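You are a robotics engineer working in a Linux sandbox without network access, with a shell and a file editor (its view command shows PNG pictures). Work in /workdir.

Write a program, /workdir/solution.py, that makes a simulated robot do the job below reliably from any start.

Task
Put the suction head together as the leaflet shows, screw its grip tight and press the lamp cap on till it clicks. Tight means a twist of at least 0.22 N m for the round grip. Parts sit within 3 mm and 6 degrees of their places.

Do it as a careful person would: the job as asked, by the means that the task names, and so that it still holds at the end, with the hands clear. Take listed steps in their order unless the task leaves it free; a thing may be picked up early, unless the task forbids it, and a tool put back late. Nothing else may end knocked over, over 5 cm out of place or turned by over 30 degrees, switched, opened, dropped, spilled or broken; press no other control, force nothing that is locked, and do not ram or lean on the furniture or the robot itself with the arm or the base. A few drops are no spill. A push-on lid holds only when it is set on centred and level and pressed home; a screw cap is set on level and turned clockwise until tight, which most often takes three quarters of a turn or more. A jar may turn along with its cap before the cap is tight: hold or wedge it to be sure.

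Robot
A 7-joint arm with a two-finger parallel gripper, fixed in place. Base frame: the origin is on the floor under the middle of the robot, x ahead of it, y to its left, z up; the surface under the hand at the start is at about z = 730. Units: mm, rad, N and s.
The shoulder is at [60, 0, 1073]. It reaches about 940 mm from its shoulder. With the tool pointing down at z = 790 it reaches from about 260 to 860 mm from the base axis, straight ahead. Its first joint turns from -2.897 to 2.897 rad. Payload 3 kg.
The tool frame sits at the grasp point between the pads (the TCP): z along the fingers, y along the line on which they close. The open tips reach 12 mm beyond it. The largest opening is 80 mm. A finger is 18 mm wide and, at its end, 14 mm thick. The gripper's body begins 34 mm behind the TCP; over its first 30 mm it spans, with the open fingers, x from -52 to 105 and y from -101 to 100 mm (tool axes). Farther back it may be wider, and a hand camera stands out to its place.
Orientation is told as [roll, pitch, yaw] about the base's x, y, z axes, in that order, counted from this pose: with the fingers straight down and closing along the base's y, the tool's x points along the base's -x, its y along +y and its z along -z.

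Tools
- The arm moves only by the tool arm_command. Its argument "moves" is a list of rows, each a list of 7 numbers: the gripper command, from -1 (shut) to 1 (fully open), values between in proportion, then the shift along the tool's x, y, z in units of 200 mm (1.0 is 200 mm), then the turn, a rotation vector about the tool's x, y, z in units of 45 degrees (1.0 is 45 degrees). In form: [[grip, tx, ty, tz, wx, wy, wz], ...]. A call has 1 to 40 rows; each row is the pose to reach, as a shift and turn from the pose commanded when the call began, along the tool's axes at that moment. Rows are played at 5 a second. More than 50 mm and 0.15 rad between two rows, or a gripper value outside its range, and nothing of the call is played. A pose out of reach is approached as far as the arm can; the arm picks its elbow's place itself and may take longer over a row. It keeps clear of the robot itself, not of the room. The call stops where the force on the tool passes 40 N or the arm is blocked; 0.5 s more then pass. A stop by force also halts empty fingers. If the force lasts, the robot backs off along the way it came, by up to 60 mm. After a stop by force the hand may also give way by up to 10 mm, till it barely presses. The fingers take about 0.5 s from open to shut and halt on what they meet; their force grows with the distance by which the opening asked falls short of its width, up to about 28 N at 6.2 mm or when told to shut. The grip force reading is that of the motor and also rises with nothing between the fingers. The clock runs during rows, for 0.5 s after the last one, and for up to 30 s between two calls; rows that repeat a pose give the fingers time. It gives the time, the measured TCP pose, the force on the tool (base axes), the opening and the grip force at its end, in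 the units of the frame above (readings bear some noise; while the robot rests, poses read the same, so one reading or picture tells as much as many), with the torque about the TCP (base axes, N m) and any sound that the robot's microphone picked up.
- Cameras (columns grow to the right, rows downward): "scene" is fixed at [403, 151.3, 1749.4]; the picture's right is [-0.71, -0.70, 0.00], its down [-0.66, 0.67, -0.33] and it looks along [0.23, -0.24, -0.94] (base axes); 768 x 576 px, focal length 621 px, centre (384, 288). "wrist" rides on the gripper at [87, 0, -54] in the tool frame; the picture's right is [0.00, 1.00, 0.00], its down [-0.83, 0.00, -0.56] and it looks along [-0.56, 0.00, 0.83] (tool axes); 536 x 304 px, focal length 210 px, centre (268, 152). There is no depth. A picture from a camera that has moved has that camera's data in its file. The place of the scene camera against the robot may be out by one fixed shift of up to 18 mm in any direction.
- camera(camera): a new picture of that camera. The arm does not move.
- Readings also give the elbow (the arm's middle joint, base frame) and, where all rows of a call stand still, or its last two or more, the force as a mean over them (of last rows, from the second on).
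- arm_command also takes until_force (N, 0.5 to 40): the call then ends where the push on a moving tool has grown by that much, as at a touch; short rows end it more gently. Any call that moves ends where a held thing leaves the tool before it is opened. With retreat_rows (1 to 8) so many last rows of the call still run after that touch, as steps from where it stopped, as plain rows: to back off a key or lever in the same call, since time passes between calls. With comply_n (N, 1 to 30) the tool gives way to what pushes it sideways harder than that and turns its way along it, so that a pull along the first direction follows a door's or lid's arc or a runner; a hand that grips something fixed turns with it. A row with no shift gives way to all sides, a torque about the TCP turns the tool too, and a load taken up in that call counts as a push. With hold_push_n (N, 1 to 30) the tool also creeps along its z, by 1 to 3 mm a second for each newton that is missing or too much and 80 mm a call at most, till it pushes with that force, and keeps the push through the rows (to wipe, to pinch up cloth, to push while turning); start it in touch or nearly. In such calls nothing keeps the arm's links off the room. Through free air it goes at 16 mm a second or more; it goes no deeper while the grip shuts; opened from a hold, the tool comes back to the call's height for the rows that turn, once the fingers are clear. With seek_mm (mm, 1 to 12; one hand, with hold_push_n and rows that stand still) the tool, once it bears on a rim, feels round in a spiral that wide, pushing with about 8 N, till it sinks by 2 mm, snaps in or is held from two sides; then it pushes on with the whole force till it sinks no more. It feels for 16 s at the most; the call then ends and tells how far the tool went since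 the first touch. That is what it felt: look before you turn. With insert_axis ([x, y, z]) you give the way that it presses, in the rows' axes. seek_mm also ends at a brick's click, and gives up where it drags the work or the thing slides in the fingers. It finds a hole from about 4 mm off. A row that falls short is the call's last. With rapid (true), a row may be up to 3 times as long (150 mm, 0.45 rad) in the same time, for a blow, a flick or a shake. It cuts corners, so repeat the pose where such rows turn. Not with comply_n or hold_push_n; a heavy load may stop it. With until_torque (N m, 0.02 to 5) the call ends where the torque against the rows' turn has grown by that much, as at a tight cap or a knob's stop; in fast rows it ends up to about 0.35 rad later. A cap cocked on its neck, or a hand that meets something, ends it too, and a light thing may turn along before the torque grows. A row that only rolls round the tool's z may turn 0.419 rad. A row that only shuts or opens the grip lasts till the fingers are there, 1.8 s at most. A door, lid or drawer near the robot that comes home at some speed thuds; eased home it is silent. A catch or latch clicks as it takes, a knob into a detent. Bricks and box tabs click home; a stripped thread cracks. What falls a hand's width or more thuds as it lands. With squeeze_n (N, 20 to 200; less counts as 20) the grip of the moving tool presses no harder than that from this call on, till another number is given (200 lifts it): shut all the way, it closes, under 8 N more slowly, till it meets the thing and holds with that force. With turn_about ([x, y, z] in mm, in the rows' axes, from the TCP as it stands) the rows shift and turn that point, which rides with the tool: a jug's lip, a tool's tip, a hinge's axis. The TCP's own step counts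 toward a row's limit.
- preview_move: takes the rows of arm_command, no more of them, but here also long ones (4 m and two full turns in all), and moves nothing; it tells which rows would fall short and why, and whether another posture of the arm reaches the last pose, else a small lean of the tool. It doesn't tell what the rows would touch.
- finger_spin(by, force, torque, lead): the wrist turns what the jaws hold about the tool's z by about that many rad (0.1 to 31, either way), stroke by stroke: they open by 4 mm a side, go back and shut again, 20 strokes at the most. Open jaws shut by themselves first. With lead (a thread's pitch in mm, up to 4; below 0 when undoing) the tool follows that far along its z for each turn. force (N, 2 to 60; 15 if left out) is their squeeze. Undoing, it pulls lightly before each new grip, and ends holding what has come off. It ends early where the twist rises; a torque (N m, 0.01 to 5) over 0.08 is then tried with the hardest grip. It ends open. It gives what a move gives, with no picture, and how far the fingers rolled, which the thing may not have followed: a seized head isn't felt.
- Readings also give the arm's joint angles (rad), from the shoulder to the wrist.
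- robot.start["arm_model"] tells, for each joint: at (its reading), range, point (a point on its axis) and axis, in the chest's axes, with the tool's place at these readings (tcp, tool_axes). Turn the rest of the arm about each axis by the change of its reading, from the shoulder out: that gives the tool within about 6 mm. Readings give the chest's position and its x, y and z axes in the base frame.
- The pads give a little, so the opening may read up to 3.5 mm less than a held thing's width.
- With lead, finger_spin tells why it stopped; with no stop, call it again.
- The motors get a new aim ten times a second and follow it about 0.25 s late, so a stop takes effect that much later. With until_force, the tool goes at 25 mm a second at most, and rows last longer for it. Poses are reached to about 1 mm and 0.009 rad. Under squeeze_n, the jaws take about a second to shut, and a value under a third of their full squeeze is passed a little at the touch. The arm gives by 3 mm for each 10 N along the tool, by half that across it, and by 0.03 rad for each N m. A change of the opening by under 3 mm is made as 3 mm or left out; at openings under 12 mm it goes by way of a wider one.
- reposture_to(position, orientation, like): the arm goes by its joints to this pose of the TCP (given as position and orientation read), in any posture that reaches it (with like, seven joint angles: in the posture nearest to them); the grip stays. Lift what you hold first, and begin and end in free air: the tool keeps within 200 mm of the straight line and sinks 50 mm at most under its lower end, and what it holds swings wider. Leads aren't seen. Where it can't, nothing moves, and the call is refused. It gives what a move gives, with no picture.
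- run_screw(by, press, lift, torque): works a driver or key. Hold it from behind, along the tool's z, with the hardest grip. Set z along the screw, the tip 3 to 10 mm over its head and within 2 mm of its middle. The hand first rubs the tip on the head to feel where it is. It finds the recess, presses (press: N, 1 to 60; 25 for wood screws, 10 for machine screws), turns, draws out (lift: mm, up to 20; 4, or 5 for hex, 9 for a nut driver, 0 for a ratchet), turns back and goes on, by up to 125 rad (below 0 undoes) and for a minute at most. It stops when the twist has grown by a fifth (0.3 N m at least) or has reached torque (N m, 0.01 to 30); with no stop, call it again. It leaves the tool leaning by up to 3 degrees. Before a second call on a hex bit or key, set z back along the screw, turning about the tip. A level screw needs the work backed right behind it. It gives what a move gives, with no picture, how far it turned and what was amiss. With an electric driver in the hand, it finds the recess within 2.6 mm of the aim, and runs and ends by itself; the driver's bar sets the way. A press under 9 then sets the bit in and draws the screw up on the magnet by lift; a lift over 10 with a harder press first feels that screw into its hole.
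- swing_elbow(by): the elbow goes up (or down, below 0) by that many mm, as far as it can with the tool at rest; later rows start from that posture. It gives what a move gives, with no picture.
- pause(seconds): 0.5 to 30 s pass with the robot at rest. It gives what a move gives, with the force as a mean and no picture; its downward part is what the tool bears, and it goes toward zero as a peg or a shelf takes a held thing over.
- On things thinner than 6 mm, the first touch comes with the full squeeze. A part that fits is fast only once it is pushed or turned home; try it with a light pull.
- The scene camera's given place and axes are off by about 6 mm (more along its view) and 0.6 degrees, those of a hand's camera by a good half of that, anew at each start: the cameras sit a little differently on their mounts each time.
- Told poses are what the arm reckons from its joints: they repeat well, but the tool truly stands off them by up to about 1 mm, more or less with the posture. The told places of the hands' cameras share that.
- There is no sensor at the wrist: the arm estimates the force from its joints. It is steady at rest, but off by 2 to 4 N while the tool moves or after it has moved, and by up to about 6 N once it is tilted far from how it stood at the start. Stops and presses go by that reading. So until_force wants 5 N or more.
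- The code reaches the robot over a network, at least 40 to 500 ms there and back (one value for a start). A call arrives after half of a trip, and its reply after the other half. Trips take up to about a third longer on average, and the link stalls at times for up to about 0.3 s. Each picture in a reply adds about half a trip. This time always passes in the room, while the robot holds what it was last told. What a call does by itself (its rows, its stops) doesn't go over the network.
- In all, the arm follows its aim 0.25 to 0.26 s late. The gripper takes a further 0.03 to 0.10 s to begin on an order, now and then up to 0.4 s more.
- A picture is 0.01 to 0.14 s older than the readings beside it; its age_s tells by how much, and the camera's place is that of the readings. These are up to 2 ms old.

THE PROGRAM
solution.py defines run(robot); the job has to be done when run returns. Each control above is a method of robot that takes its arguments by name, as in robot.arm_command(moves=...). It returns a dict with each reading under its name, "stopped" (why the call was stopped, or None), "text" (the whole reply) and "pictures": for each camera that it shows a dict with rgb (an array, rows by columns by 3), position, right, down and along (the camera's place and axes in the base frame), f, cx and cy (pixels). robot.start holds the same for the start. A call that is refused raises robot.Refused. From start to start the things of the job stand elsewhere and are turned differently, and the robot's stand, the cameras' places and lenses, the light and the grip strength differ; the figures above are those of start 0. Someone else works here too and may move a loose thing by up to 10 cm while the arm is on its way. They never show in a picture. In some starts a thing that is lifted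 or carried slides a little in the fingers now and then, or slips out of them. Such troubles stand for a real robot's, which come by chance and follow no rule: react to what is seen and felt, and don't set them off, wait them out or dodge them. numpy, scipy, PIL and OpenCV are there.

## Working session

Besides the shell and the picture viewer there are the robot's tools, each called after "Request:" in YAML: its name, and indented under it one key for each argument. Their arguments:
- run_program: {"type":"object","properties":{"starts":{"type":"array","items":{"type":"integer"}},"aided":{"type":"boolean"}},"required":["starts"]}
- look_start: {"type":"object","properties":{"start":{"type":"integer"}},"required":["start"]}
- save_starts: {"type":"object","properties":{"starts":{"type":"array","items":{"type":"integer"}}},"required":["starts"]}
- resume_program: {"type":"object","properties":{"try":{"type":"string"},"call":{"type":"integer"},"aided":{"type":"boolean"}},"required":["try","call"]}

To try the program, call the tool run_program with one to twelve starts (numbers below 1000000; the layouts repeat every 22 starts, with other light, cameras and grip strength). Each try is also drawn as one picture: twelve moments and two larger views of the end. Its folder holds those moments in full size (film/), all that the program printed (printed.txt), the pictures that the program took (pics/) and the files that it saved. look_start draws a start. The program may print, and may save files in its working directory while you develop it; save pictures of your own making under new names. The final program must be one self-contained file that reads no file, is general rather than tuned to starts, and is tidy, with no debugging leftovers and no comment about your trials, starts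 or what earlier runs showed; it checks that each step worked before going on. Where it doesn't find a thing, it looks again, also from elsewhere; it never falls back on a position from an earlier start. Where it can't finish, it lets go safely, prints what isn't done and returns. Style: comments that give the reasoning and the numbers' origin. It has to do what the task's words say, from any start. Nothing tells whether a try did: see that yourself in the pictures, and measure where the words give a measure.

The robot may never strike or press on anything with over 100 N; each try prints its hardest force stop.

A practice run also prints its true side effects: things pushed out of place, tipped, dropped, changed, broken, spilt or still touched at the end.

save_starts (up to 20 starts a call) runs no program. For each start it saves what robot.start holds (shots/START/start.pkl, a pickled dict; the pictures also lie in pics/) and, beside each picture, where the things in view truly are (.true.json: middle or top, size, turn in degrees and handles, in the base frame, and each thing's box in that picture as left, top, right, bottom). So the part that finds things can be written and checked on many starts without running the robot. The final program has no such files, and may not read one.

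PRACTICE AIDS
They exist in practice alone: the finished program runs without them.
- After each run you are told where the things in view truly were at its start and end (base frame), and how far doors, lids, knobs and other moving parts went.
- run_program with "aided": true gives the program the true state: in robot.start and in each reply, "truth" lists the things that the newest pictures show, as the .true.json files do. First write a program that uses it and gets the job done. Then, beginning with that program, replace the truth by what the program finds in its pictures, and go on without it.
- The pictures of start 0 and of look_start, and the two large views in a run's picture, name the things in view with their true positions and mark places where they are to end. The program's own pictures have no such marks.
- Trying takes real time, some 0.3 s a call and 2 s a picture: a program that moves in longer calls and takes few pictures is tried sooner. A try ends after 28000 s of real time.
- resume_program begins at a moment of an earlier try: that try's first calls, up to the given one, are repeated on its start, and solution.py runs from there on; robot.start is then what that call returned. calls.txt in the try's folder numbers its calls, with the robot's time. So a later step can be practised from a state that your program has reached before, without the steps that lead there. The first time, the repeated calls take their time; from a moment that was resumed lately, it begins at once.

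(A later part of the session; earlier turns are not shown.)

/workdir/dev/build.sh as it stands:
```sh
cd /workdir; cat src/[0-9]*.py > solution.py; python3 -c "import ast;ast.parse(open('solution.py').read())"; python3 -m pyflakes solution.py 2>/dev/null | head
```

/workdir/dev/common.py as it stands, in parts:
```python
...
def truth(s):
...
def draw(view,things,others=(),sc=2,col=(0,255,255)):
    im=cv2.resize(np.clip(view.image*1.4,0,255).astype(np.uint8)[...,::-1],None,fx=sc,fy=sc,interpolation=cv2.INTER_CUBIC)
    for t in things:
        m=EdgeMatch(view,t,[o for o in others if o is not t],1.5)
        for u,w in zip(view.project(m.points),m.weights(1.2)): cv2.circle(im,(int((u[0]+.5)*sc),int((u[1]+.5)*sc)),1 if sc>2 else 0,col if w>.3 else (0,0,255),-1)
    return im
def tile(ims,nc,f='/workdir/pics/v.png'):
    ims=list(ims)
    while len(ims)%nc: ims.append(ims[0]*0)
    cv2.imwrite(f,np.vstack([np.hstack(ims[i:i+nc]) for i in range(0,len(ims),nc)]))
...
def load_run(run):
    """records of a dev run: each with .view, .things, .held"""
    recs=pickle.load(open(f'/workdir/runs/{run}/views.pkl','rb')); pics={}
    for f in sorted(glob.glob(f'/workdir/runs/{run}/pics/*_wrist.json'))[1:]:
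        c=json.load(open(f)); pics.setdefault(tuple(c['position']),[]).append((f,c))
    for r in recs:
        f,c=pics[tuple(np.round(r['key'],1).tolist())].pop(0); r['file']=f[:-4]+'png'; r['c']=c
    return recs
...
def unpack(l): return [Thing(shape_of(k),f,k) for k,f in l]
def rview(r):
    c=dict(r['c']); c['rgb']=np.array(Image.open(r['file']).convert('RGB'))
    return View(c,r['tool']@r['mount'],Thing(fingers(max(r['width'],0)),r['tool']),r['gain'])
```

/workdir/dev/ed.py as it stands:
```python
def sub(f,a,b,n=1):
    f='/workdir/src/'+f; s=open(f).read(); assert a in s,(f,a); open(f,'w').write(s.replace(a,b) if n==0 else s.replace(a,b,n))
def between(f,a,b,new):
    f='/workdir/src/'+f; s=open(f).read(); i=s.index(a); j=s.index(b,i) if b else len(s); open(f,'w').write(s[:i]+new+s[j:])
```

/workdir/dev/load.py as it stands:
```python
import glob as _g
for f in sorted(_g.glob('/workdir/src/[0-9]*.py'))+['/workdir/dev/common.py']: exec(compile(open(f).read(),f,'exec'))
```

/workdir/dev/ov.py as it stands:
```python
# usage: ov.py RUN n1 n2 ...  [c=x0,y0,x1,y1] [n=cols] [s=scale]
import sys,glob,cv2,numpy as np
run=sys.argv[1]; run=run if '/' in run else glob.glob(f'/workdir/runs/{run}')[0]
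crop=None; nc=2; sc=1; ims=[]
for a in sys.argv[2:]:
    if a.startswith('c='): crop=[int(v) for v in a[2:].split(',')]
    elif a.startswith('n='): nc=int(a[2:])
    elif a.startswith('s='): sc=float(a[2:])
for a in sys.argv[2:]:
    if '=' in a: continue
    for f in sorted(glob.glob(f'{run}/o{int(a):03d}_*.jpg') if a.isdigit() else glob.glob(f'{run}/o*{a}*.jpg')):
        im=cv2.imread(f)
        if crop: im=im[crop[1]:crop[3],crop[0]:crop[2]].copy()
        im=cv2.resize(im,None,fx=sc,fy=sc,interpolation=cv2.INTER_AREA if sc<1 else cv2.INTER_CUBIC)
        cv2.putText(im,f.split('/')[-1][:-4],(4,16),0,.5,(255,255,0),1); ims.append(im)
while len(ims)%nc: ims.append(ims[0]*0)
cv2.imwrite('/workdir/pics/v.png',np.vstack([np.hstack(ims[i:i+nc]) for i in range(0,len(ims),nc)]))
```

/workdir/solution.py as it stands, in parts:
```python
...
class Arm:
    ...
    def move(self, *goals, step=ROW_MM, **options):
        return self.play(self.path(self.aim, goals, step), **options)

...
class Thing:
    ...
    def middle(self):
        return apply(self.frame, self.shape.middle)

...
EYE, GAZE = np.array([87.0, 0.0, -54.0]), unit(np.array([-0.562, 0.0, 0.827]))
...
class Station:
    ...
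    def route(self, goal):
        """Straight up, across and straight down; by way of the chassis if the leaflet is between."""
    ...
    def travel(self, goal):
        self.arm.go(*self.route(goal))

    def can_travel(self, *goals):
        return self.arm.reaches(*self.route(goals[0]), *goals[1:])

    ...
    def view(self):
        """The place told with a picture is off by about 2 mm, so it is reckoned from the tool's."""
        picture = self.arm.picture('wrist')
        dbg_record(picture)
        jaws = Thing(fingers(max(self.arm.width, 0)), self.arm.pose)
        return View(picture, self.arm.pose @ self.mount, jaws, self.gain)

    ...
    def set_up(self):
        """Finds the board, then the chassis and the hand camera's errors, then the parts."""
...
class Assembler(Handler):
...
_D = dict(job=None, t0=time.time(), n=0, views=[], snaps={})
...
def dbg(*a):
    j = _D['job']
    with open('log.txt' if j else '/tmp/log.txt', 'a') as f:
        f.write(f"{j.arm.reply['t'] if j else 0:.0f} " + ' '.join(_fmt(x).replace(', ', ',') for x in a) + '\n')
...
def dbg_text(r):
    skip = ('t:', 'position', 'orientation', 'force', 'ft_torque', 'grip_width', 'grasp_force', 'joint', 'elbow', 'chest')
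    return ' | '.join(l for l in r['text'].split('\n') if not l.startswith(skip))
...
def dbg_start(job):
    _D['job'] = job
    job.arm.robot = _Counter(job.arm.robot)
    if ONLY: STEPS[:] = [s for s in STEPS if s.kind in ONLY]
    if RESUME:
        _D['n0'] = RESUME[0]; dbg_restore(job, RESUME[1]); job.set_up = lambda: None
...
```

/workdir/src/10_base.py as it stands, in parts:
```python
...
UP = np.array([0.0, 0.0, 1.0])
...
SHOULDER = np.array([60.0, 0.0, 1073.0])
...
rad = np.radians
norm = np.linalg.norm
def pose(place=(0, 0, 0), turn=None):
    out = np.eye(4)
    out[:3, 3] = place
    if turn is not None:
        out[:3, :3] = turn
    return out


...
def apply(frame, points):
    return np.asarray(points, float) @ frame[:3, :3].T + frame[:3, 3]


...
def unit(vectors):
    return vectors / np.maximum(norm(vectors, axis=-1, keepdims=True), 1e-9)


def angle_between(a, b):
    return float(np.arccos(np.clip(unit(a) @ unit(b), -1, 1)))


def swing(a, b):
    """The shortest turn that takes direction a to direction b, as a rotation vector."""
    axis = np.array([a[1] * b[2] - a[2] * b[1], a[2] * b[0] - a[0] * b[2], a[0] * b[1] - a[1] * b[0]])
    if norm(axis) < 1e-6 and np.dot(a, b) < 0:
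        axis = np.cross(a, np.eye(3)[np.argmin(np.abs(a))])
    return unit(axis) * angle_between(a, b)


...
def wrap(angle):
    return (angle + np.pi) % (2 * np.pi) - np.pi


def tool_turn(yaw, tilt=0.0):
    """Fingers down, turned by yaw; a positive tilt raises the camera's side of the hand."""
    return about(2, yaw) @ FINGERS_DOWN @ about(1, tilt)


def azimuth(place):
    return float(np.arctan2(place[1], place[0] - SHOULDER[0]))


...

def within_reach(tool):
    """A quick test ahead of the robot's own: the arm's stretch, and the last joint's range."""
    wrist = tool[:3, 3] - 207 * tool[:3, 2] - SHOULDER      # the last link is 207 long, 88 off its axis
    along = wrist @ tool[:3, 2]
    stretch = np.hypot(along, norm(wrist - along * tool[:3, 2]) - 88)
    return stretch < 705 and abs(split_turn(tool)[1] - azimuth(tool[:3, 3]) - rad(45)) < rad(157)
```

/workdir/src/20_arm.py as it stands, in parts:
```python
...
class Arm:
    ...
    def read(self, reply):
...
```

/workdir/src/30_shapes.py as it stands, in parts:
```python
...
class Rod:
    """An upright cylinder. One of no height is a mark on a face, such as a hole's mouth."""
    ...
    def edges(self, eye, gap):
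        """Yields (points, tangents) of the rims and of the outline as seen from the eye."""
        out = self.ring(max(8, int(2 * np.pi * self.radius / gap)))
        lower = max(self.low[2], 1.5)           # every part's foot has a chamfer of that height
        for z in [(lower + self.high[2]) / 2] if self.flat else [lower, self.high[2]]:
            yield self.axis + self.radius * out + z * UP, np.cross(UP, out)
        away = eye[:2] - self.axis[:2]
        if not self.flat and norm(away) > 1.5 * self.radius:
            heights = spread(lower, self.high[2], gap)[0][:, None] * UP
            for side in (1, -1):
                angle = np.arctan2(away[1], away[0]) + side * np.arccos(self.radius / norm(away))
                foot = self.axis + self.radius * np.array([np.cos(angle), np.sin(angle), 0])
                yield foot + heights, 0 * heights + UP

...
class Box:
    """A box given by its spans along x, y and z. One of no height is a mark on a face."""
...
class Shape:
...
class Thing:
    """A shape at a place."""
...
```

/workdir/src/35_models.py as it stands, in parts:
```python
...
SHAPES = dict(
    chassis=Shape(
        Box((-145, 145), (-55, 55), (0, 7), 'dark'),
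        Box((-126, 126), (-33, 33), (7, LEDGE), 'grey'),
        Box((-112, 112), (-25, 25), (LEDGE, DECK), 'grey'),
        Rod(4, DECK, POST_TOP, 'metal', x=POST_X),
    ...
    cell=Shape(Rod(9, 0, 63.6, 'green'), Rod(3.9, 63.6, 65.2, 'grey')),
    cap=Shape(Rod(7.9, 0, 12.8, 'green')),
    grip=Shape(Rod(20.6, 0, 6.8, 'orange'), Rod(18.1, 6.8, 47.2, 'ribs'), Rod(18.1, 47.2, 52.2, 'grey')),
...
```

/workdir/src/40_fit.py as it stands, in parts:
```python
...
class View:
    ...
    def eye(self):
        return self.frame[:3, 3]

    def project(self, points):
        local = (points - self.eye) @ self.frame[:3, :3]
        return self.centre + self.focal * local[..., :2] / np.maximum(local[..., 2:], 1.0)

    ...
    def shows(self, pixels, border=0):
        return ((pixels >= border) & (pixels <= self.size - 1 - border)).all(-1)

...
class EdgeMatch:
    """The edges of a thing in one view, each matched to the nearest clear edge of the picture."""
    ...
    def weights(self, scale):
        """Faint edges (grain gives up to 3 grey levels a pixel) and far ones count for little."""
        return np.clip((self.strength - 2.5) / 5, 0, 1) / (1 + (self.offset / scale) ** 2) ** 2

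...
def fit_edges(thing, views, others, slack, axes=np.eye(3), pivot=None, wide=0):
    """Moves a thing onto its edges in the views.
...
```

```bash
cd /workdir; grep -A40 "STEP cap" runs/012_start21/log.txt | grep -v "chassis\|call" | cut -c1-220 | head -48
```

```text
762 STEP cap 75.00
773   find cap cap@[481.7,-269.5,735.8]/0 329.60 0.63
773  grasp cap@[481.7,-269.5,735.8]/0 pitch -22.50 at [0.0,0.0,17.5] opening 34 yaw -5.43 tilt 22.50
778   before grip [0.08,0.01,-0.06] 0.43
783   width 14.80 16 43.50 [-0.2,0.4,0.2]
785   held [-0.11,0.0,-0.01]r[0.0,-0.0,-0.0] 0.39 slid [-0.86,-0.0,-1.34]r[-0.0,3.1,0.0] 0.40 14.80
785  seating yaw 15.10 short 0 gap 4.03
788   held [-0.11,-0.01,-0.0]r[0.0,-0.0,-0.0] 0.37 slid [1.43,-0.0,-2.66]r[0.0,3.5,-0.0] 0.38 14.80
790   held [-0.09,-0.01,-0.0]r[0.0,-0.0,-0.0] 0.34 slid [-0.08,-0.0,-1.79]r[0.0,4.7,-0.0] 0.35 14.80
797   lowered left 5.86 off [-0.37,-0.43] [-0.7,0.5,1.3] 
814   lowered left 4.86 off [-2.33,-0.82] [-1.4,0.7,8.0] mean force: [-1.22,1.05,7.85] | the tool went since the first touch: [-0.9,2.0,-0.7]
817   held [-0.05,0.01,-0.0]r[-0.0,-0.0,0.0] 0.36 slid [2.06,-0.0,-3.0]r[-0.0,2.8,0.0] 0.42 14.80
821   held [-0.06,-0.0,-0.0]r[0.0,-0.0,-0.0] 0.32 slid [1.26,0.0,-3.46]r[-0.0,7.6,0.0] 0.38 14.80
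824   lowered left 5.48 off [0.02,-0.48] [-0.6,1.9,1.7] 
841   lowered left 2.88 off [9.32,-1.49] [-2.2,-8.0,8.4] mean force: [-1.33,0.18,8.09] | the tool went since the first touch: [-1.4,-9.1,-2.4]
843 TROUBLE the arm fell short | 
843 STEP cap 75.00
845    preview would fall short: row 13,14,15,16 (row 13: joint 2,7 at its end (1 is at the shoulder); short by 4.0 mm and 0.489 rad; another posture of the arm reaches the last pose)
845  put down cap@[540.0,260.1,743.6]/0 yaw 60.00 tilt 22.50
851   touched down 3.53
863   find cap cap@[538.6,259.2,745.1]/90 332.96 0.78
863  grasp cap@[538.6,259.2,745.1]/90 pitch 67.50 at [-8.31,0.0,10.94] opening 34 yaw 55.18 tilt 22.50
867   before grip [0.33,0.31,0.1] 0.69
874   width 14.60 16 43.90 [-0.4,0.6,0.3]
876   held [0.25,0.02,0.02]r[-0.0,0.0,0.0] 0.36 slid [-0.85,-0.0,1.3]r[0.0,7.8,-0.0] 0.86 14.60
876   SLID
876  put down cap@[540.0,260.1,745.1]/12 yaw 60.00 tilt 47.50
883   touched down 3.41
895   find cap cap@[541.6,264.1,743.6]/0 346.65 0.81
895  grasp cap@[541.6,264.1,743.6]/0 pitch 0.00 at [0.0,0.0,15.5] opening 34 yaw 57.93 tilt 0.00
899   before grip [-0.34,-0.26,-0.01] 0.83
906   width 14.30 16 44.20 [0.2,0.2,0.3]
908   held [0.14,0.0,0.0]r[-0.0,-0.0,-0.0] 0.67 slid [2.98,0.0,-1.73]r[0.0,4.9,0.0] 0.72 14.30
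908  seating yaw 29.86 short 0 gap 2.95
912   held [0.09,0.0,0.0]r[-0.0,-0.0,-0.0] 0.81 slid [-0.06,0.0,-0.02]r[-0.0,-1.0,-0.0] 0.85 14.30
916   held [0.0,0.0,-0.0]r[-0.0,-0.0,-0.0] 0.79 slid [-0.06,0.0,-0.15]r[-0.0,-1.1,-0.0] 0.84 14.30
918    heard heard: snap | stopped in row 2: the force on the tool changed by as much as was asked; the commanded pose now lies on the row's line,as far along as the tool got snap
918   lowered left -0.24 off [1.5,-0.46] [-0.8,-0.5,-1.2] 
921   seated [-0.33,-0.97,-0.41] 0.18 0.86
922 END real 1307.59
```

```bash
cd /workdir; ls runs/012_start3/ | grep -E "o1(1[5-9]|[23][0-9])" | tr '\n' ' '; python3 dev/ov.py 012_start3 117 133 134 135 141 142 n=2 s=0.85
```

```text
o115_seated_bar.jpg o116_review_panel.jpg o117_review_panel.jpg o118_above_panel.jpg o119_held_panel.jpg o120_held_panel.jpg o121_hover_panel.jpg o122_held_panel.jpg o123_hover_panel.jpg o124_seated_panel.jpg o125_review_panel.jpg o126_review_panel.jpg o127_above_panel.jpg o128_held_panel.jpg o129_held_panel.jpg o130_hover_panel.jpg o131_held_panel.jpg o132_hover_panel.jpg o133_seated_panel.jpg o134_review_cover.jpg o135_review_cover.jpg o136_above_cover.jpg o137_held_cover.jpg o138_held_cover.jpg o139_hover_cover.jpg 
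```

View /workdir/pics/v.png

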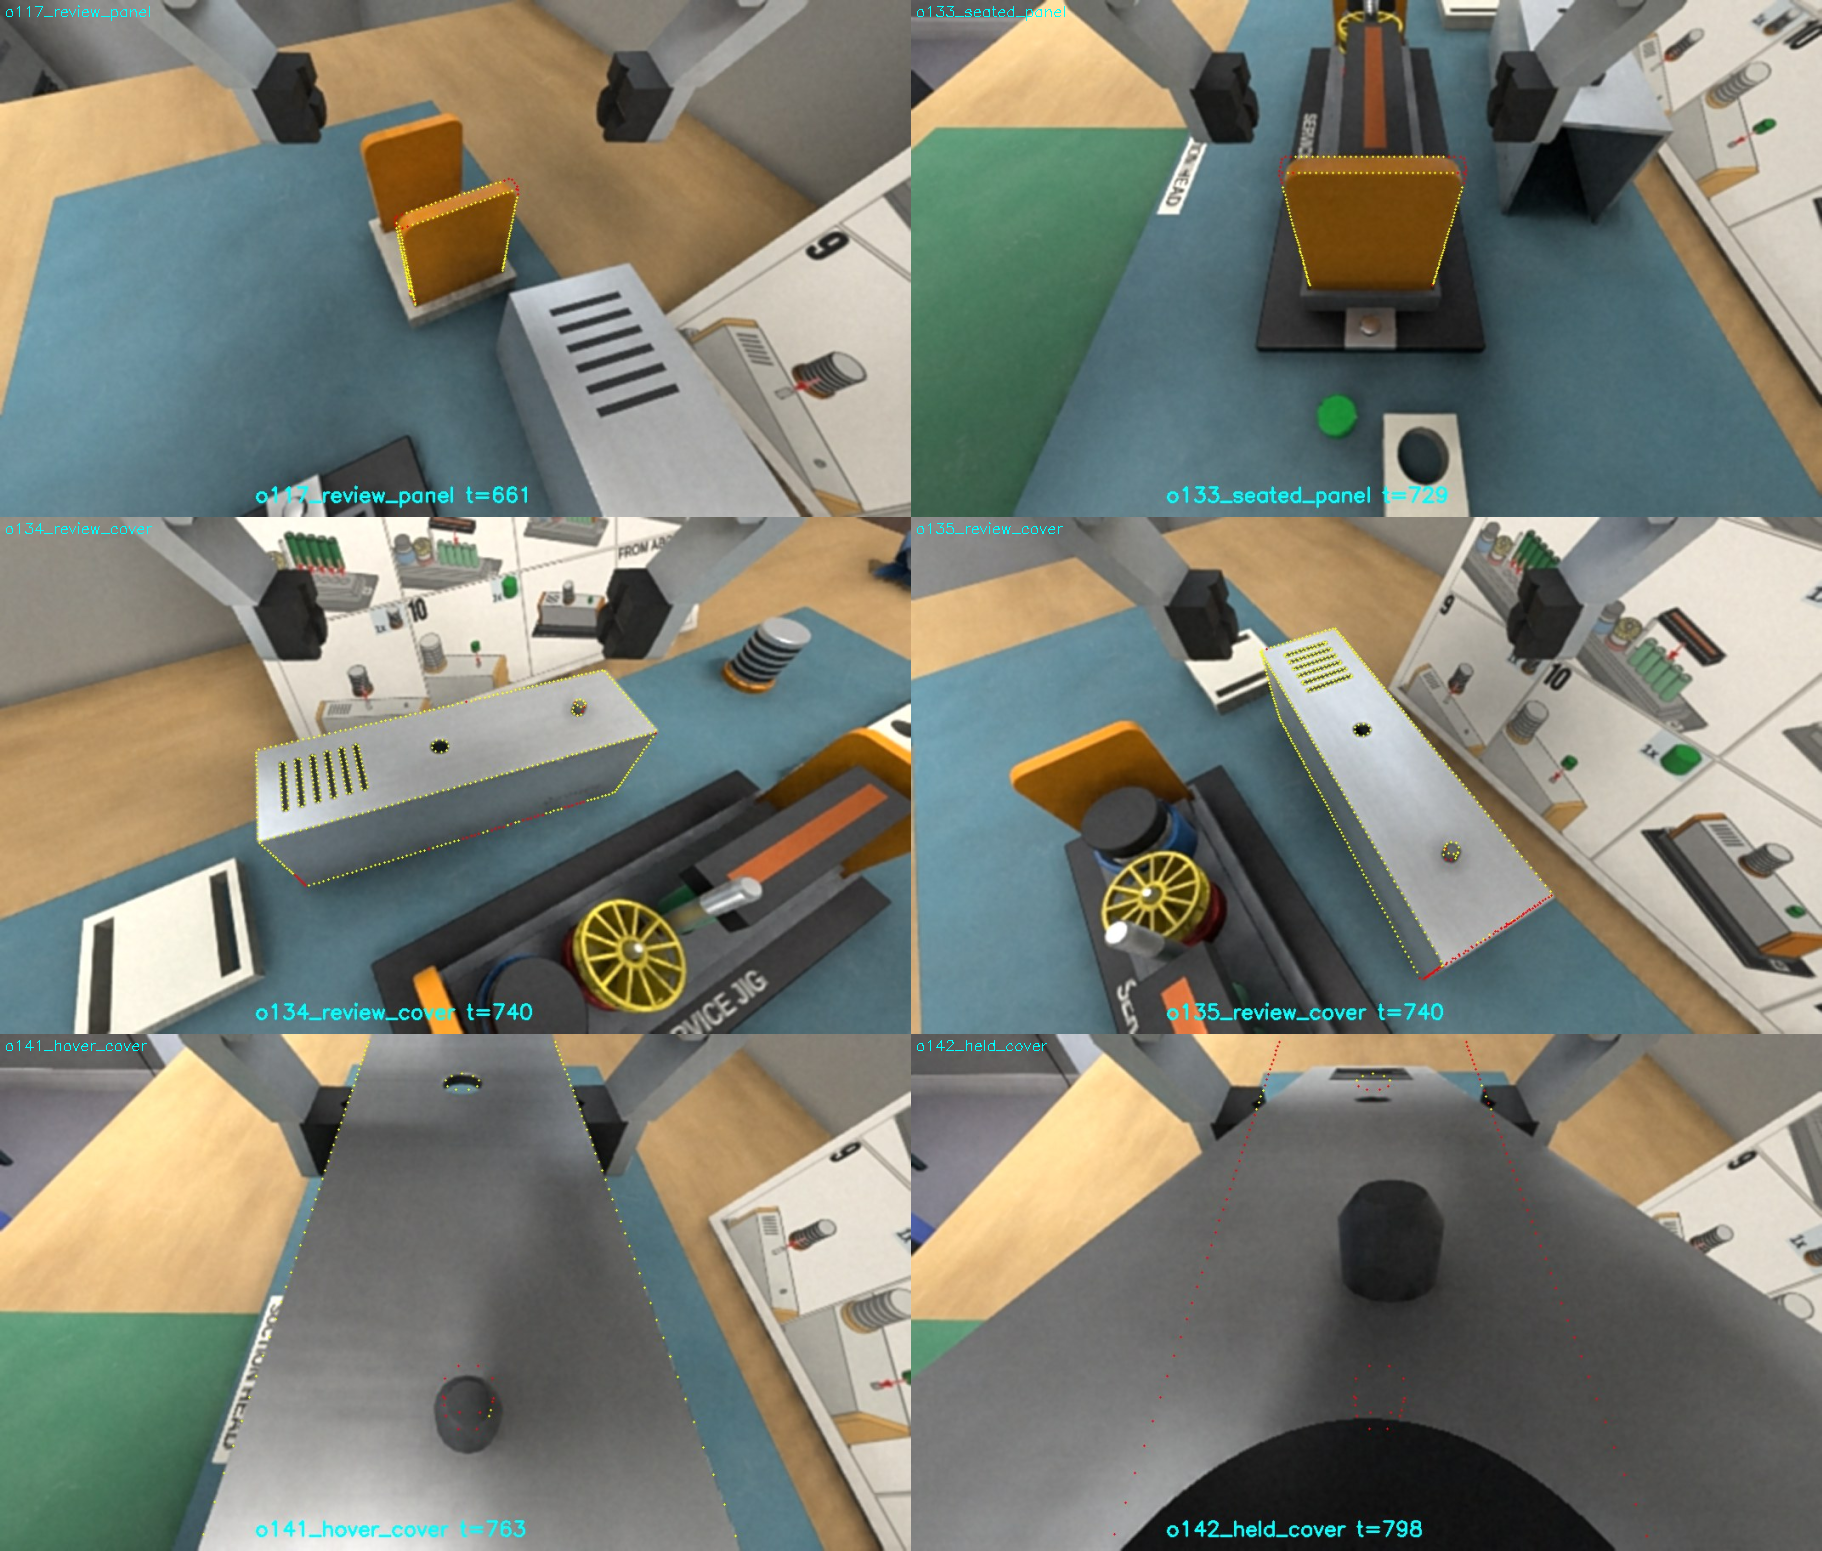

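```bash
cd /workdir; python3 - <<'E'
exec(open('/workdir/dev/load.py').read())
seen={}
for n,t in truth(0)+truth(4):
    if n not in seen: seen[n]=1; print(n,t['size'],t['foot_top_z'],(SHAPES[n].high-SHAPES[n].low).round(1), {k:v for k,v in t.items() if k not in('name','centre','size','yaw','tilt','foot_top_z','box')})
E
grep -h -A14 "STEP cover" runs/012_start{5,15,21}/log.txt | grep -E "find|before|lowered|seated" | cut -c1-200
```

```text
cup [42.0, 42.0, 42.0] [738.0, 780.0] [41.2 41.2 42.1] {}
filter [35.0, 35.0, 55.0] [738.0, 793.0] [33.9 33.9 55. ] {}
mount [38.0, 38.0, 28.0] [738.0, 766.0] [37.3 37.3 28.1] {}
motor [30.0, 30.0, 56.0] [738.0, 794.0] [29.2 29.2 55. ] {}
impeller [40.0, 40.0, 13.0] [738.0, 751.0] [39.2 39.2 13.3] {}
cell [18.0, 18.0, 65.0] [738.0, 803.0] [17.7 17.7 65.2] {}
bar [112.0, 27.0, 13.0] [738.0, 751.0] [112.   26.6  13.1] {}
panel [8.0, 58.0, 85.0] [738.0, 823.0] [ 7.4 58.  85. ] {}
cover [225.0, 58.0, 75.0] [738.0, 813.0] [223.  58.  75.] {}
grip [42.0, 42.0, 52.0] [738.0, 790.0] [40.4 40.4 52.2] {}
cap [16.0, 16.0, 13.0] [738.0, 751.0] [15.5 15.5 12.8] {}
656   find cover cover@[591.0,561.9,776.2]/0 20431.45 0.75
660   before grip [-0.38,0.89,-0.18] 0.91
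681   lowered left 0.39 off [-0.61,0.13] [-0.6,0.5,-2.6] 
683   seated [-0.84,-0.19,0.25] 0.35 0.92
654   find cover cover@[764.7,-19.4,775.1]/0 21140.21 0.78
659   before grip [0.27,0.69,-0.06] 0.90
676   lowered left -0.11 off [-0.06,0.22] [-2.4,-0.3,3.8] 
679   seated [0.05,0.19,0.33] 0.25 0.91
572   find cover cover@[764.6,-19.5,775.5]/0 21275.14 0.74
577   before grip [0.47,0.83,-0.69] 0.89
599   lowered left 0.03 off [-0.71,-0.04] [0.0,-0.8,-2.5] 
601   seated [-0.04,1.73,-0.02] 0.46 0.85
```

```bash
cd /workdir; cat > /tmp/a.py <<'E'
exec(open('/workdir/dev/load.py').read())
recs=load_run('012_start21'); ims=[]
for r in recs:
    if 765<r['t']<909 and not (786<r['t']<850):
        v=rview(r); th=[t for t in unpack(r['held']+r['things']) if t.kind=='cap']
        if not th: continue
        c=v.project(th[0].middle).round().astype(int); w=int(16*v.focal/norm(th[0].middle-v.eye))
        im=np.clip(v.image*1.5,0,255).astype(np.uint8)[...,::-1]; im=cv2.copyMakeBorder(im,60,60,60,60,0); c=c+60
        im=cv2.resize(im[c[1]-w:c[1]+w,c[0]-w:c[0]+w][::-1,::-1],(300,300),interpolation=cv2.INTER_CUBIC); cv2.putText(im,f"{r['t']:.0f} d{norm(th[0].middle-v.eye):.0f}",(3,15),0,.5,(0,255,255)); ims.append(im)
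tile(ims,6)
E
python3 /tmp/a.py
```

```text
(no output)
```

View /workdir/pics/v.png

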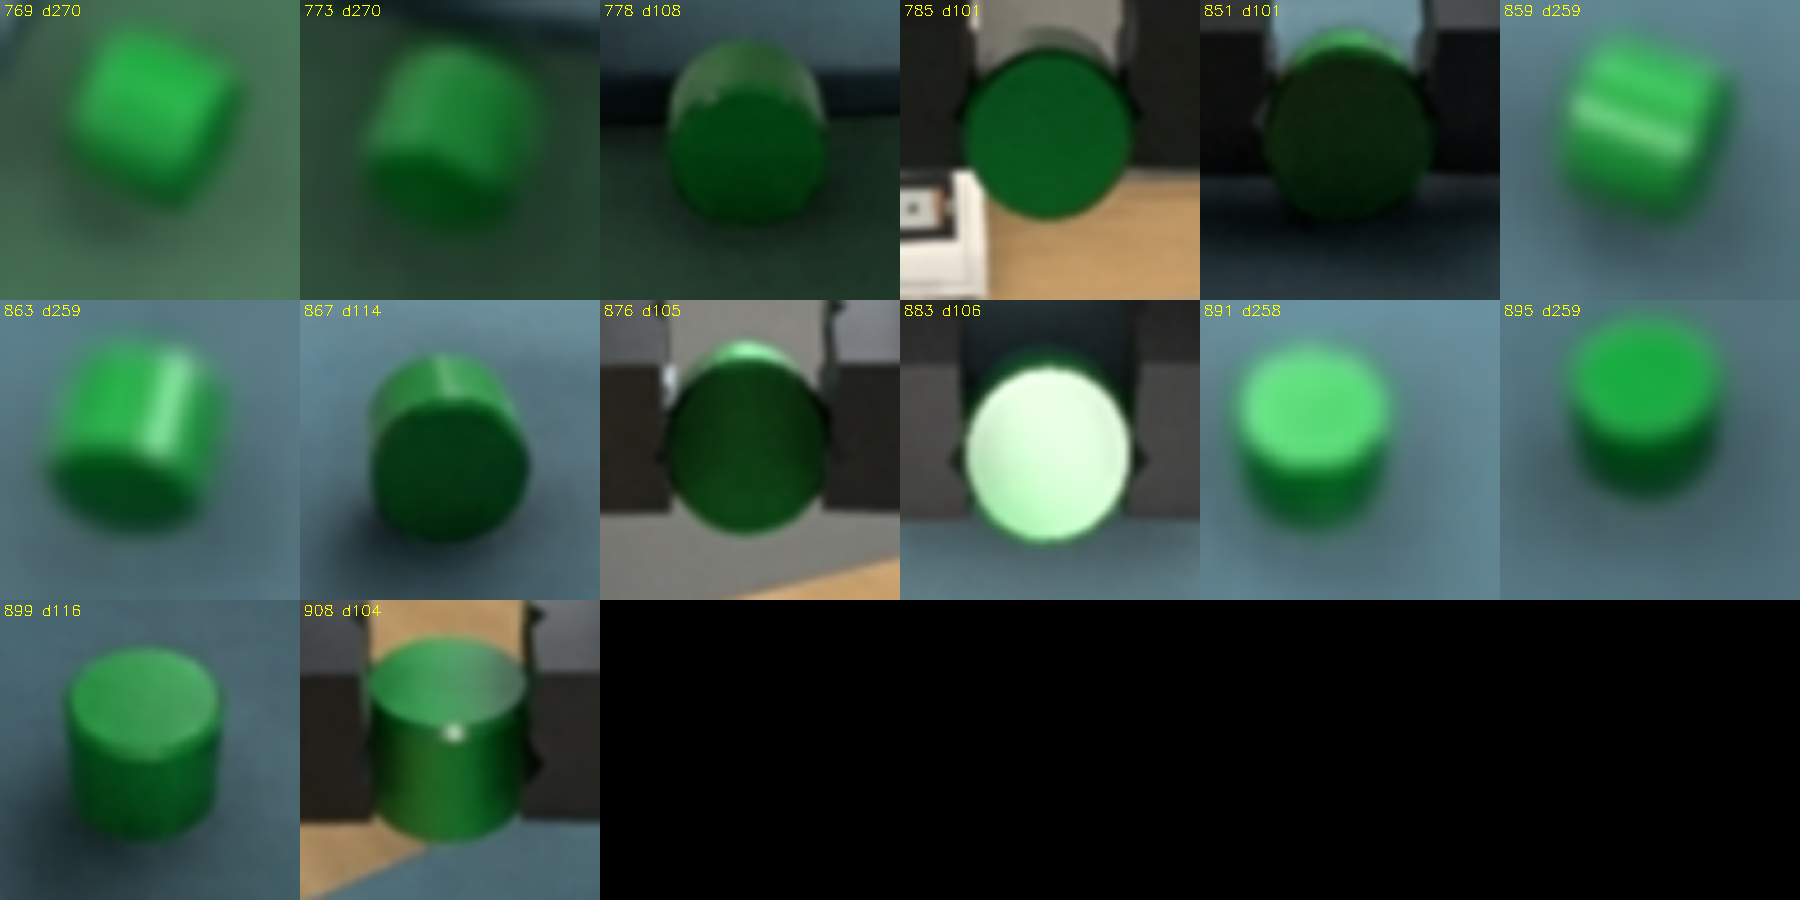

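```bash
cd /workdir; cat > /tmp/e.py <<'E'
exec(open('/workdir/dev/ed.py').read())
between('10_base.py','def within_reach',None,'''def posture(tool):
    """The arm's stretch and its last three joints' angles for a pose, with the elbow straight up.

    From the arm's model: its links span 327 and 393 mm, the forearm's axis dips 12 degrees more
    than its span, and the wrist's centre lies 207 mm behind the TCP and 88 mm off the tool's axis.
    """
    z, flange = tool[:3, 2], tool[:3, 3] - 207 * tool[:3, 2] - SHOULDER
    forearm = flange
    for _ in range(4):                          # which way that 88 mm points depends on the forearm
        wrist = flange - 88 * unit(forearm - (forearm @ z) * z)
        stretch, out = norm(wrist), unit(wrist * [1, 1, 0])
        bend = np.arccos(min((393 ** 2 + stretch ** 2 - 327 ** 2) / (2 * 393 * stretch), 1))
        slope = np.arcsin(wrist[2] / stretch) - bend - rad(12)
        forearm = np.cos(slope) * out + np.sin(slope) * UP
    elbow_axis, wrist_axis = cross(UP, out), unit(cross(forearm, z))

    def turn(a, b, axis):
        return np.arctan2(cross(a, b) @ axis, a @ b)

    return (stretch, turn(elbow_axis, wrist_axis, forearm), angle_between(forearm, z),
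            wrap(turn(wrist_axis, tool[:3, 1], z) + rad(45)))


def strain(tool):
    """How near a pose is to the arm's limits; over 1, it is not tried.

    The arm is straight at 719 mm, and the last joint ends 164 degrees from its middle. Where
    the tool comes in line with the forearm, the other two joints whirl round.
    """
    stretch, roll, bend, twist = posture(tool)
    return max((stretch - 600) / 115, abs(roll) / rad(100), (rad(50) - bend) / rad(38), abs(twist) / rad(158))


def within_reach(tool):
    return strain(tool) < 1
''')
sub('10_base.py','''def angle_between(a, b):''','''def cross(a, b):
    return np.array([a[1] * b[2] - a[2] * b[1], a[2] * b[0] - a[0] * b[2], a[0] * b[1] - a[1] * b[0]])


def angle_between(a, b):''')
sub('10_base.py',"axis = np.array([a[1] * b[2] - a[2] * b[1], a[2] * b[0] - a[0] * b[2], a[0] * b[1] - a[1] * b[0]])\n    if","axis = cross(a, b)\n    if")
E
python3 /tmp/e.py; sh dev/build.sh; cat >> solution.py <<'E'

def run(robot):
    job = Assembler(robot); dbg_start(job); arm = job.arm
    job.set_up()
    cap = [p for p in job.loose if p.kind == 'cap'][0]
    for yaw in (-100, -10, 80, 170):
        axes = tool_turn(azimuth(cap.middle) + rad(yaw), rad(-10))
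        job.travel(pose(cap.middle - axes @ (EYE + 150 * GAZE), axes)); job.view()
    def log(tag, goal):
        ok = job.can_travel(goal); st = arm.move(*job.route(goal))
        j = np.array(arm.reply['joint angles'] if 'joint angles' in arm.reply else arm.reply['joint_angles'])
        p = posture(arm.pose)
        dbg(tag, 'strain', strain(goal), ok, 'model', p[0], p[1], p[2], p[3] - rad(45), 'real', j[2:], (st or '')[:20], dbg_text(arm.reply)[:110])
    for place in ([540, 210, 900], [400, -250, 900], [760, 200, 900]):
        for tilt in (45, 25, -25):
            for yaw in (-100, -45, 0, 45, 90, 135, 170, 195):
                goal = pose(place, tool_turn(azimuth(place) + rad(yaw), rad(tilt)))
                if strain(goal) < 1.15: log(f'{place} y{yaw} t{tilt}', goal)
            arm.move(pose([500, 0, 950], tool_turn(0.5)))
    pickle.dump(_D['views'], open('views.pkl', 'wb'))
E
```

```text
(no output)
```

Request:
run_program:
  starts: [21]

```text
start 21: the program ran to its end; ended at 338 s after 181 calls; force stops 0; side effects: none; picture: runs/013_start21/film.png
truly, at the start (base frame, mm): dust cup middle [614.0, 288.0, 759.0], turned -134.0 degrees; filter cartridge middle [755.0, 314.0, 765.0], turned -132.0 degrees; motor mount middle [583.0, 354.0, 752.0], turned -93.0 degrees; fan motor middle [698.0, 355.0, 766.0], turned -72.0 degrees; impeller middle [520.0, 330.0, 744.0], turned -129.0 degrees; battery cell middle [528.0, -347.0, 770.0], turned -149.0 degrees; battery cell middle [553.0, -65.0, 770.0], turned -42.0 degrees; battery cell middle [459.0, 0.0, 739.0], turned -88.0 degrees; battery cell middle [588.0, -276.0, 770.0], turned 128.0 degrees; battery cell middle [666.0, -489.0, 763.0], turned 95.0 degrees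; contact bar middle [526.0, -190.0, 744.0], turned 112.0 degrees; end panel middle [752.0, 270.0, 780.0], turned -90.0 degrees; end panel middle [752.0, 210.0, 780.0], turned -90.0 degrees; head cover middle [765.0, -20.0, 775.0], turned -90.0 degrees; round grip middle [745.0, -220.0, 764.0], turned -90.0 degrees; lamp cap middle [481.0, -269.0, 738.0], turned -94.0 degrees
truly, at the end (base frame, mm): dust cup middle [614.0, 288.0, 759.0], turned -134.0 degrees; filter cartridge middle [755.0, 314.0, 765.0], turned -132.0 degrees; motor mount middle [583.0, 354.0, 752.0], turned -93.0 degrees; fan motor middle [698.0, 355.0, 766.0], turned -72.0 degrees; impeller middle [520.0, 330.0, 744.0], turned -129.0 degrees; battery cell middle [528.0, -347.0, 770.0], turned -149.0 degrees; battery cell middle [553.0, -65.0, 770.0], turned -42.0 degrees; battery cell middle [459.0, 0.0, 739.0], turned -88.0 degrees; battery cell middle [588.0, -276.0, 770.0], turned 128.0 degrees; battery cell middle [666.0, -489.0, 763.0], turned 95.0 degrees; contact bar middle [526.0, -190.0, 744.0], turned 112.0 degrees; end panel middle [752.0, 270.0, 780.0], turned -90.0 degrees; end panel middle [752.0, 210.0, 780.0], turned -90.0 degrees; head cover middle [765.0, -20.0, 775.0], turned -90.0 degrees; round grip middle [745.0, -220.0, 764.0], turned -90.0 degrees; lamp cap middle [481.0, -269.0, 738.0], turned -94.0 degrees
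```

```bash
cd /workdir; grep strain runs/013_start21/log.txt | cut -d' ' -f2- | sed 's/, /,/g; s/out of reach,approached as far as the arm can://' | cut -c1-190 | awk 'NR%2==1 || /False|row/' | head -48
```

```text
[540,210,900] y-100 t45 strain 0.59 False model 455.19 1.03 0.97 0.78 real [0.54,2.27,0.89,0.86,0.86]  
[540,210,900] y0 t45 strain 0.28 True model 609.98 -0.00 1.70 0.00 real [0.53,1.58,-0.25,1.73,0.2]  mean force: [0.21,-1.21,0.18]
[540,210,900] y90 t45 strain 0.52 True model 476.39 -0.90 1.08 -0.74 real [0.68,2.15,-1.09,1.26,-0.64]  mean force: [1.55,0.68,0.35]
[540,210,900] y-100 t25 strain 0.69 True model 440.48 0.69 0.72 1.11 real [0.55,2.32,0.52,0.65,1.22]  mean force: [-0.35,0.11,0.16]
[540,210,900] y0 t25 strain 0.28 True model 534.75 0.00 1.24 -0.00 real [0.57,1.93,-0.23,1.26,0.18]  mean force: [-0.32,-0.69,0.25]
[540,210,900] y90 t25 strain 0.36 True model 453.81 -0.63 0.81 -1.00 real [0.71,2.23,-0.84,0.92,-0.86]  mean force: [-0.02,0.28,-0.36]
[540,210,900] y170 t25 strain 0.98 True model 463.42 -0.06 0.22 -3.06 real [0.76,2.45,-1.22,0.18,-1.97]  mean force: [-0.02,-0.54,0.2]
[540,210,900] y-100 t-25 strain 1.10 True model 466.04 -0.55 0.88 2.25 real [2.23,2.23,-0.14,0.78,1.97]  mean force: [0.12,-0.24,-0.49]
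[540,210,900] y0 t-25 strain 0.80 True model 518.93 0.01 0.34 -0.02 real [2.84,2.54,0.63,-0.01,-0.5]  mean force: [-0.54,-0.7,-0.32]
[540,210,900] y90 t-25 strain 0.49 True model 452.84 0.63 0.80 -2.14 real [2.42,2.23,0.84,0.92,-2.28]  mean force: [-1.87,-0.53,-0.03]
[540,210,900] y170 t-25 strain 0.81 True model 533.42 0.07 1.23 -3.03 real [2.49,1.93,0.34,1.28,-3.22]  mean force: [-0.13,-1.1,-0.26]
[400,-250,900] y-100 t45 strain 0.61 True model 362.86 1.06 0.94 0.67 real [1.49,2.64,0.46,0.6,1.07]  mean force: [-0.16,0.58,0.2]
[400,-250,900] y0 t45 strain 0.28 True model 507.01 0.00 1.51 -0.00 real [1.11,2.03,-0.45,1.63,0.42]  mean force: [-1.13,-1.34,0.05]
[400,-250,900] y90 t45 strain 0.53 True model 383.92 -0.92 1.04 -0.63 real [1.42,2.45,-1.26,1.47,-0.44]  mean force: [-0.72,-0.67,0.19]
[400,-250,900] y-100 t25 strain 0.65 True model 343.95 0.76 0.66 1.02 real [1.55,2.66,-0.36,0.52,1.81]  mean force: [-0.58,1.03,-0.88]
[400,-250,900] y0 t25 strain 0.28 True model 432.79 0.00 1.11 -0.00 real [1.43,2.28,-0.72,1.37,0.58]  mean force: [-0.62,-1.15,0.25]
[400,-250,900] y90 t25 strain 0.39 True model 356.72 -0.67 0.74 -0.92 real [1.61,2.51,-1.33,1.4,-0.53]  mean force: [-0.9,-0.12,-0.18]
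[400,-250,900] y170 t25 strain 1.00 True model 405.95 -0.21 0.21 -2.85 real [1.6,2.74,-1.8,0.93,-1.83]  mean force: [0.42,0.78,-0.94]
[400,-250,900] y-100 t-25 strain 1.13 False model 365.65 -0.53 0.81 2.06 real [2.21,2.56,-0.55,0.82,2.07] the arm fell short  row 23 (row 23: joint 7 at its end (1 is at the shoulder); sho
[400,-250,900] y0 t-25 strain 0.98 True model 417.92 0.01 0.22 -0.01 real [1.57,2.72,-1.57,0.21,1.19]  mean force: [0.16,0.68,-0.28]
[400,-250,900] y90 t-25 strain 0.52 True model 355.64 0.68 0.73 -2.23 real [1.51,2.56,-0.97,0.93,-1.06]  mean force: [-0.82,0.39,-0.41]
[400,-250,900] y170 t-25 strain 0.82 True model 431.45 0.08 1.10 -3.05 real [1.54,2.25,-0.95,1.59,-2.24]  mean force: [-0.96,-0.1,-0.46]
[760,200,900] y-100 t45 strain 0.68 True model 638.42 0.90 1.13 1.09 real [0.98,1.48,-0.04,0.9,1.55]  mean force: [-0.16,0.15,0.53]
[760,200,900] y90 t45 strain 0.54 False model 661.26 -0.81 1.29 -1.04 real [0.67,1.25,-1.29,1.55,-0.92]  mean force: [0.46,-0.76,-0.32]
[760,200,900] y135 t45 strain 0.72 True model 580.82 -1.27 0.58 -1.26 real [0.72,1.74,-1.65,0.91,-1.21]  mean force: [0.25,0.23,0.39]
[760,200,900] y195 t45 strain 1.09 True model 625.70 0.81 0.23 2.18 real [0.72,1.74,-1.63,0.05,-2.24]  mean force: [-0.4,0.12,-0.6]
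[760,200,900] y-45 t25 strain 0.96 True model 708.10 0.28 1.59 0.66 real [2.37,0.78,0.93,1.75,0.5]  mean force: [-0.82,-0.19,0.39]
[760,200,900] y90 t25 strain 0.42 True model 647.33 -0.50 1.09 -1.22 real [2.2,1.38,0.39,1.06,-1.67]  mean force: [-0.15,0.35,-0.56]
[760,200,900] y170 t25 strain 0.86 True model 562.56 -0.25 0.30 -2.75 real [2.66,1.8,0.5,0.33,-3.26]  mean force: [-0.3,0.93,0.57]
[760,200,900] y195 t25 strain 1.05 False model 563.06 0.15 0.31 -3.40 real [2.86,1.79,0.52,0.36,-3.65] the arm fell short  row 6 (row 6: joint 3,7 at its end (1 is at the shoulder); sh
[760,200,900] y-100 t-25 strain 1.02 True model 665.81 -0.45 1.22 2.03 real [1.81,1.22,0.85,1.36,1.46]  mean force: [0.24,0.36,-0.23]
[760,200,900] y0 t-25 strain 0.90 True model 562.37 -0.01 0.29 0.01 real [2.2,1.72,1.2,0.62,-0.7]  mean force: [-0.34,0.2,-0.03]
[760,200,900] y90 t-25 strain 0.42 True model 650.27 0.49 1.10 -1.90 real [2.34,1.31,1.1,1.37,-2.13]  mean force: [-0.42,0.62,0.52]
```

```bash
cd /workdir; cat > /tmp/a.py <<'E'
exec(open('/workdir/dev/load.py').read())
recs=load_run('013_start21'); ims=[]
for r in recs[-4:]:
        v=rview(r); th=[t for t in unpack(r['held']+r['things']) if t.kind=='cap']
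        c=v.project(th[0].middle).round().astype(int); w=int(16*v.focal/norm(th[0].middle-v.eye))
        im=np.clip(v.image*2,0,255).astype(np.uint8)[...,::-1]; im=cv2.copyMakeBorder(im,60,60,60,60,0); c=c+60
        im=cv2.resize(im[c[1]-w:c[1]+w,c[0]-w:c[0]+w][::-1,::-1],(400,400),interpolation=cv2.INTER_CUBIC); cv2.putText(im,f"{r['t']:.0f} d{norm(th[0].middle-v.eye):.0f}",(3,15),0,.5,(0,255,255)); ims.append(im)
tile(ims,4)
E
python3 /tmp/a.py
```

```text
(no output)
```

View /workdir/pics/v.png

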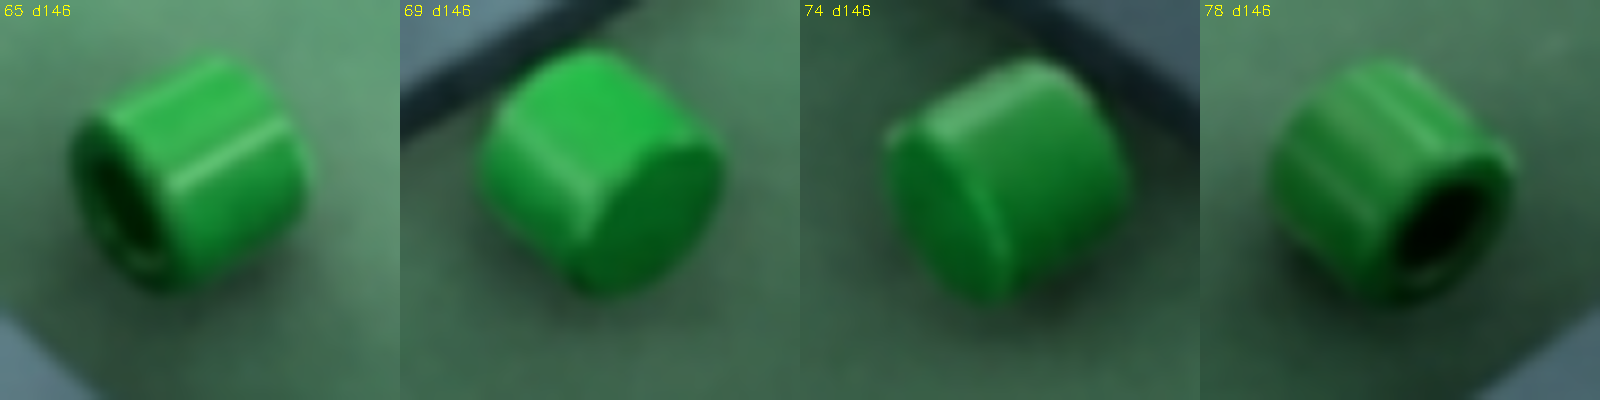

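```bash
cd /workdir; cat > /tmp/e.py <<'E'
exec(open('/workdir/dev/ed.py').read())
sub('30_shapes.py',"for z in [(lower + self.high[2]) / 2] if self.flat else [lower, self.high[2]]:","for z in [(self.low[2] + self.high[2]) / 2] if self.flat else [lower, self.high[2]]:")
sub('35_models.py',"cap=Shape(Rod(7.9, 0, 12.8, 'green')),","cap=Shape(Rod(7.9, 0, 12.8, 'green'), Rod(4.5, 0, 0, 'green')),")
E
python3 /tmp/e.py; cat > dev/t_cal.py <<'E'
import sys; exec(open('/workdir/dev/load.py').read())
def sets(kind,runs):
    out=[]
    for run in runs:
        recs=load_run(run)
        for n,r in enumerate(recs):
            if r['held'] and r['held'][0][0]==kind and not recs[n-1]['held']:
                vs=[rview(q) for q in recs[n-3:n]]; ts=unpack(recs[n-1]['things'])
                p=min([t for t in ts if t.kind==kind],key=lambda t:norm((t.middle-recs[n-1]['tool'][:3,3])[:2]))
                out.append([vs,p.frame,[t for t in ts if t is not p],(2,2,.5,0,0,1),np.eye(3),None])
                out.append([[rview(recs[n+1])],recs[n+1]['held'][0][1],[],(2,.3,2,.2,1,.2),recs[n+1]['tool'][:3,:3],recs[n+1]['tool'][:3,3]])
    return out
def value(shape,S,keep=False):
    tot=0
    for s in S:
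        t=fit_edges(Thing(shape,s[1]),s[0],s[2],s[3],s[4],s[5])
        w=np.concatenate([EdgeMatch(v,t,s[2],1.5).weights(.8) for v in s[0]]); tot+=w.mean()
        if keep: s[1]=t.frame
    return tot/len(S)
def tune(make,P,S,step,rounds=2):
    for r in range(rounds):
        best=value(make(**P),S,True)
        for k in step:
            vals={0:best}
            for d in (1,-1):
                m=d
                while abs(m)<5:
                    vals[m]=value(make(**{**P,k:P[k]+m*step[k]}),S)
                    if vals[m]<=vals[m-d]: break
                    m+=d
            m=max(vals,key=vals.get); P[k]=round(P[k]+m*step[k],2); best=vals[m]
        print(round(best,3),P,flush=True)
if sys.argv[1]=='cover':
    S=sets('cover',['012_start5','012_start15','012_start21','011_start0','011_start4'])+sets('cover',['012_start3'])[:2]
    def make(L,W,H,hx,hr,px,pr,pt,v0,vp,vw,vl):
        return Shape(Box((-L,L),(-W,W),(0,H),'grey'),Rod(pr,H,pt,'grey',x=px),Rod(hr,H,H,'dark',x=hx),*[Box((v0+vp*k-vw,v0+vp*k+vw),(-vl,vl),(H,H),'dark') for k in range(6)])
    P=dict(L=112.4,W=29,H=68,hx=-13,hr=4.6,px=75,pr=3,pt=73,v0=-98.5,vp=8,vw=1.5,vl=16)
    tune(make,P,S,dict(v0=.3,L=.3,hx=.3,px=.3,pr=.2,pt=.7,hr=.2,W=.15,H=.3,vw=.15,vl=.3))
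E
timeout 560 python3 dev/t_cal.py cover
```

```text
0.738 {'L': 112.4, 'W': 29.0, 'H': 68.0, 'hx': -13.0, 'hr': 4.8, 'px': 74.7, 'pr': 3.0, 'pt': 72.3, 'v0': -98.8, 'vp': 8, 'vw': 1.5, 'vl': 16.0}
0.752 {'L': 112.4, 'W': 29.0, 'H': 68.0, 'hx': -12.4, 'hr': 5.2, 'px': 74.4, 'pr': 3.0, 'pt': 72.3, 'v0': -98.8, 'vp': 8, 'vw': 1.5, 'vl': 16.0}
```

```bash
cd /workdir; cat > /tmp/a.py <<'E'
import sys; sys.argv=['','x']; exec(open('/workdir/dev/t_cal.py').read())
S=sets('cover',['012_start15'])+sets('cover',['012_start21'])
sh=Shape(Box((-112.4,112.4),(-29,29),(0,68),'grey'),Rod(3,68,73,'grey',x=75),Rod(2,73,75,'grey',x=75),Rod(5,68,68,'dark',x=-13),*[Box((x-1.5,x+1.5),(-16,16),(68,68),'dark') for x in np.arange(6)*8-98.8])
value(sh,S,True); ims=[]
for s in S:
    t=Thing(sh,s[1])
    for v in s[0][-2:]:
        im=draw(v,[t],[],sc=8); im=cv2.copyMakeBorder(im,200,200,200,200,0)
        for p in ([-13,0,68],[75,0,71]):
            c=((v.project(apply(t.frame,p))+.5)*8+200).astype(int)
            if v.shows(v.project(apply(t.frame,p))): ims.append(im[c[1]-200:c[1]+200,c[0]-200:c[0]+200][::-1,::-1])
tile(ims,4)
E
python3 /tmp/a.py
```

```text
(no output)
```

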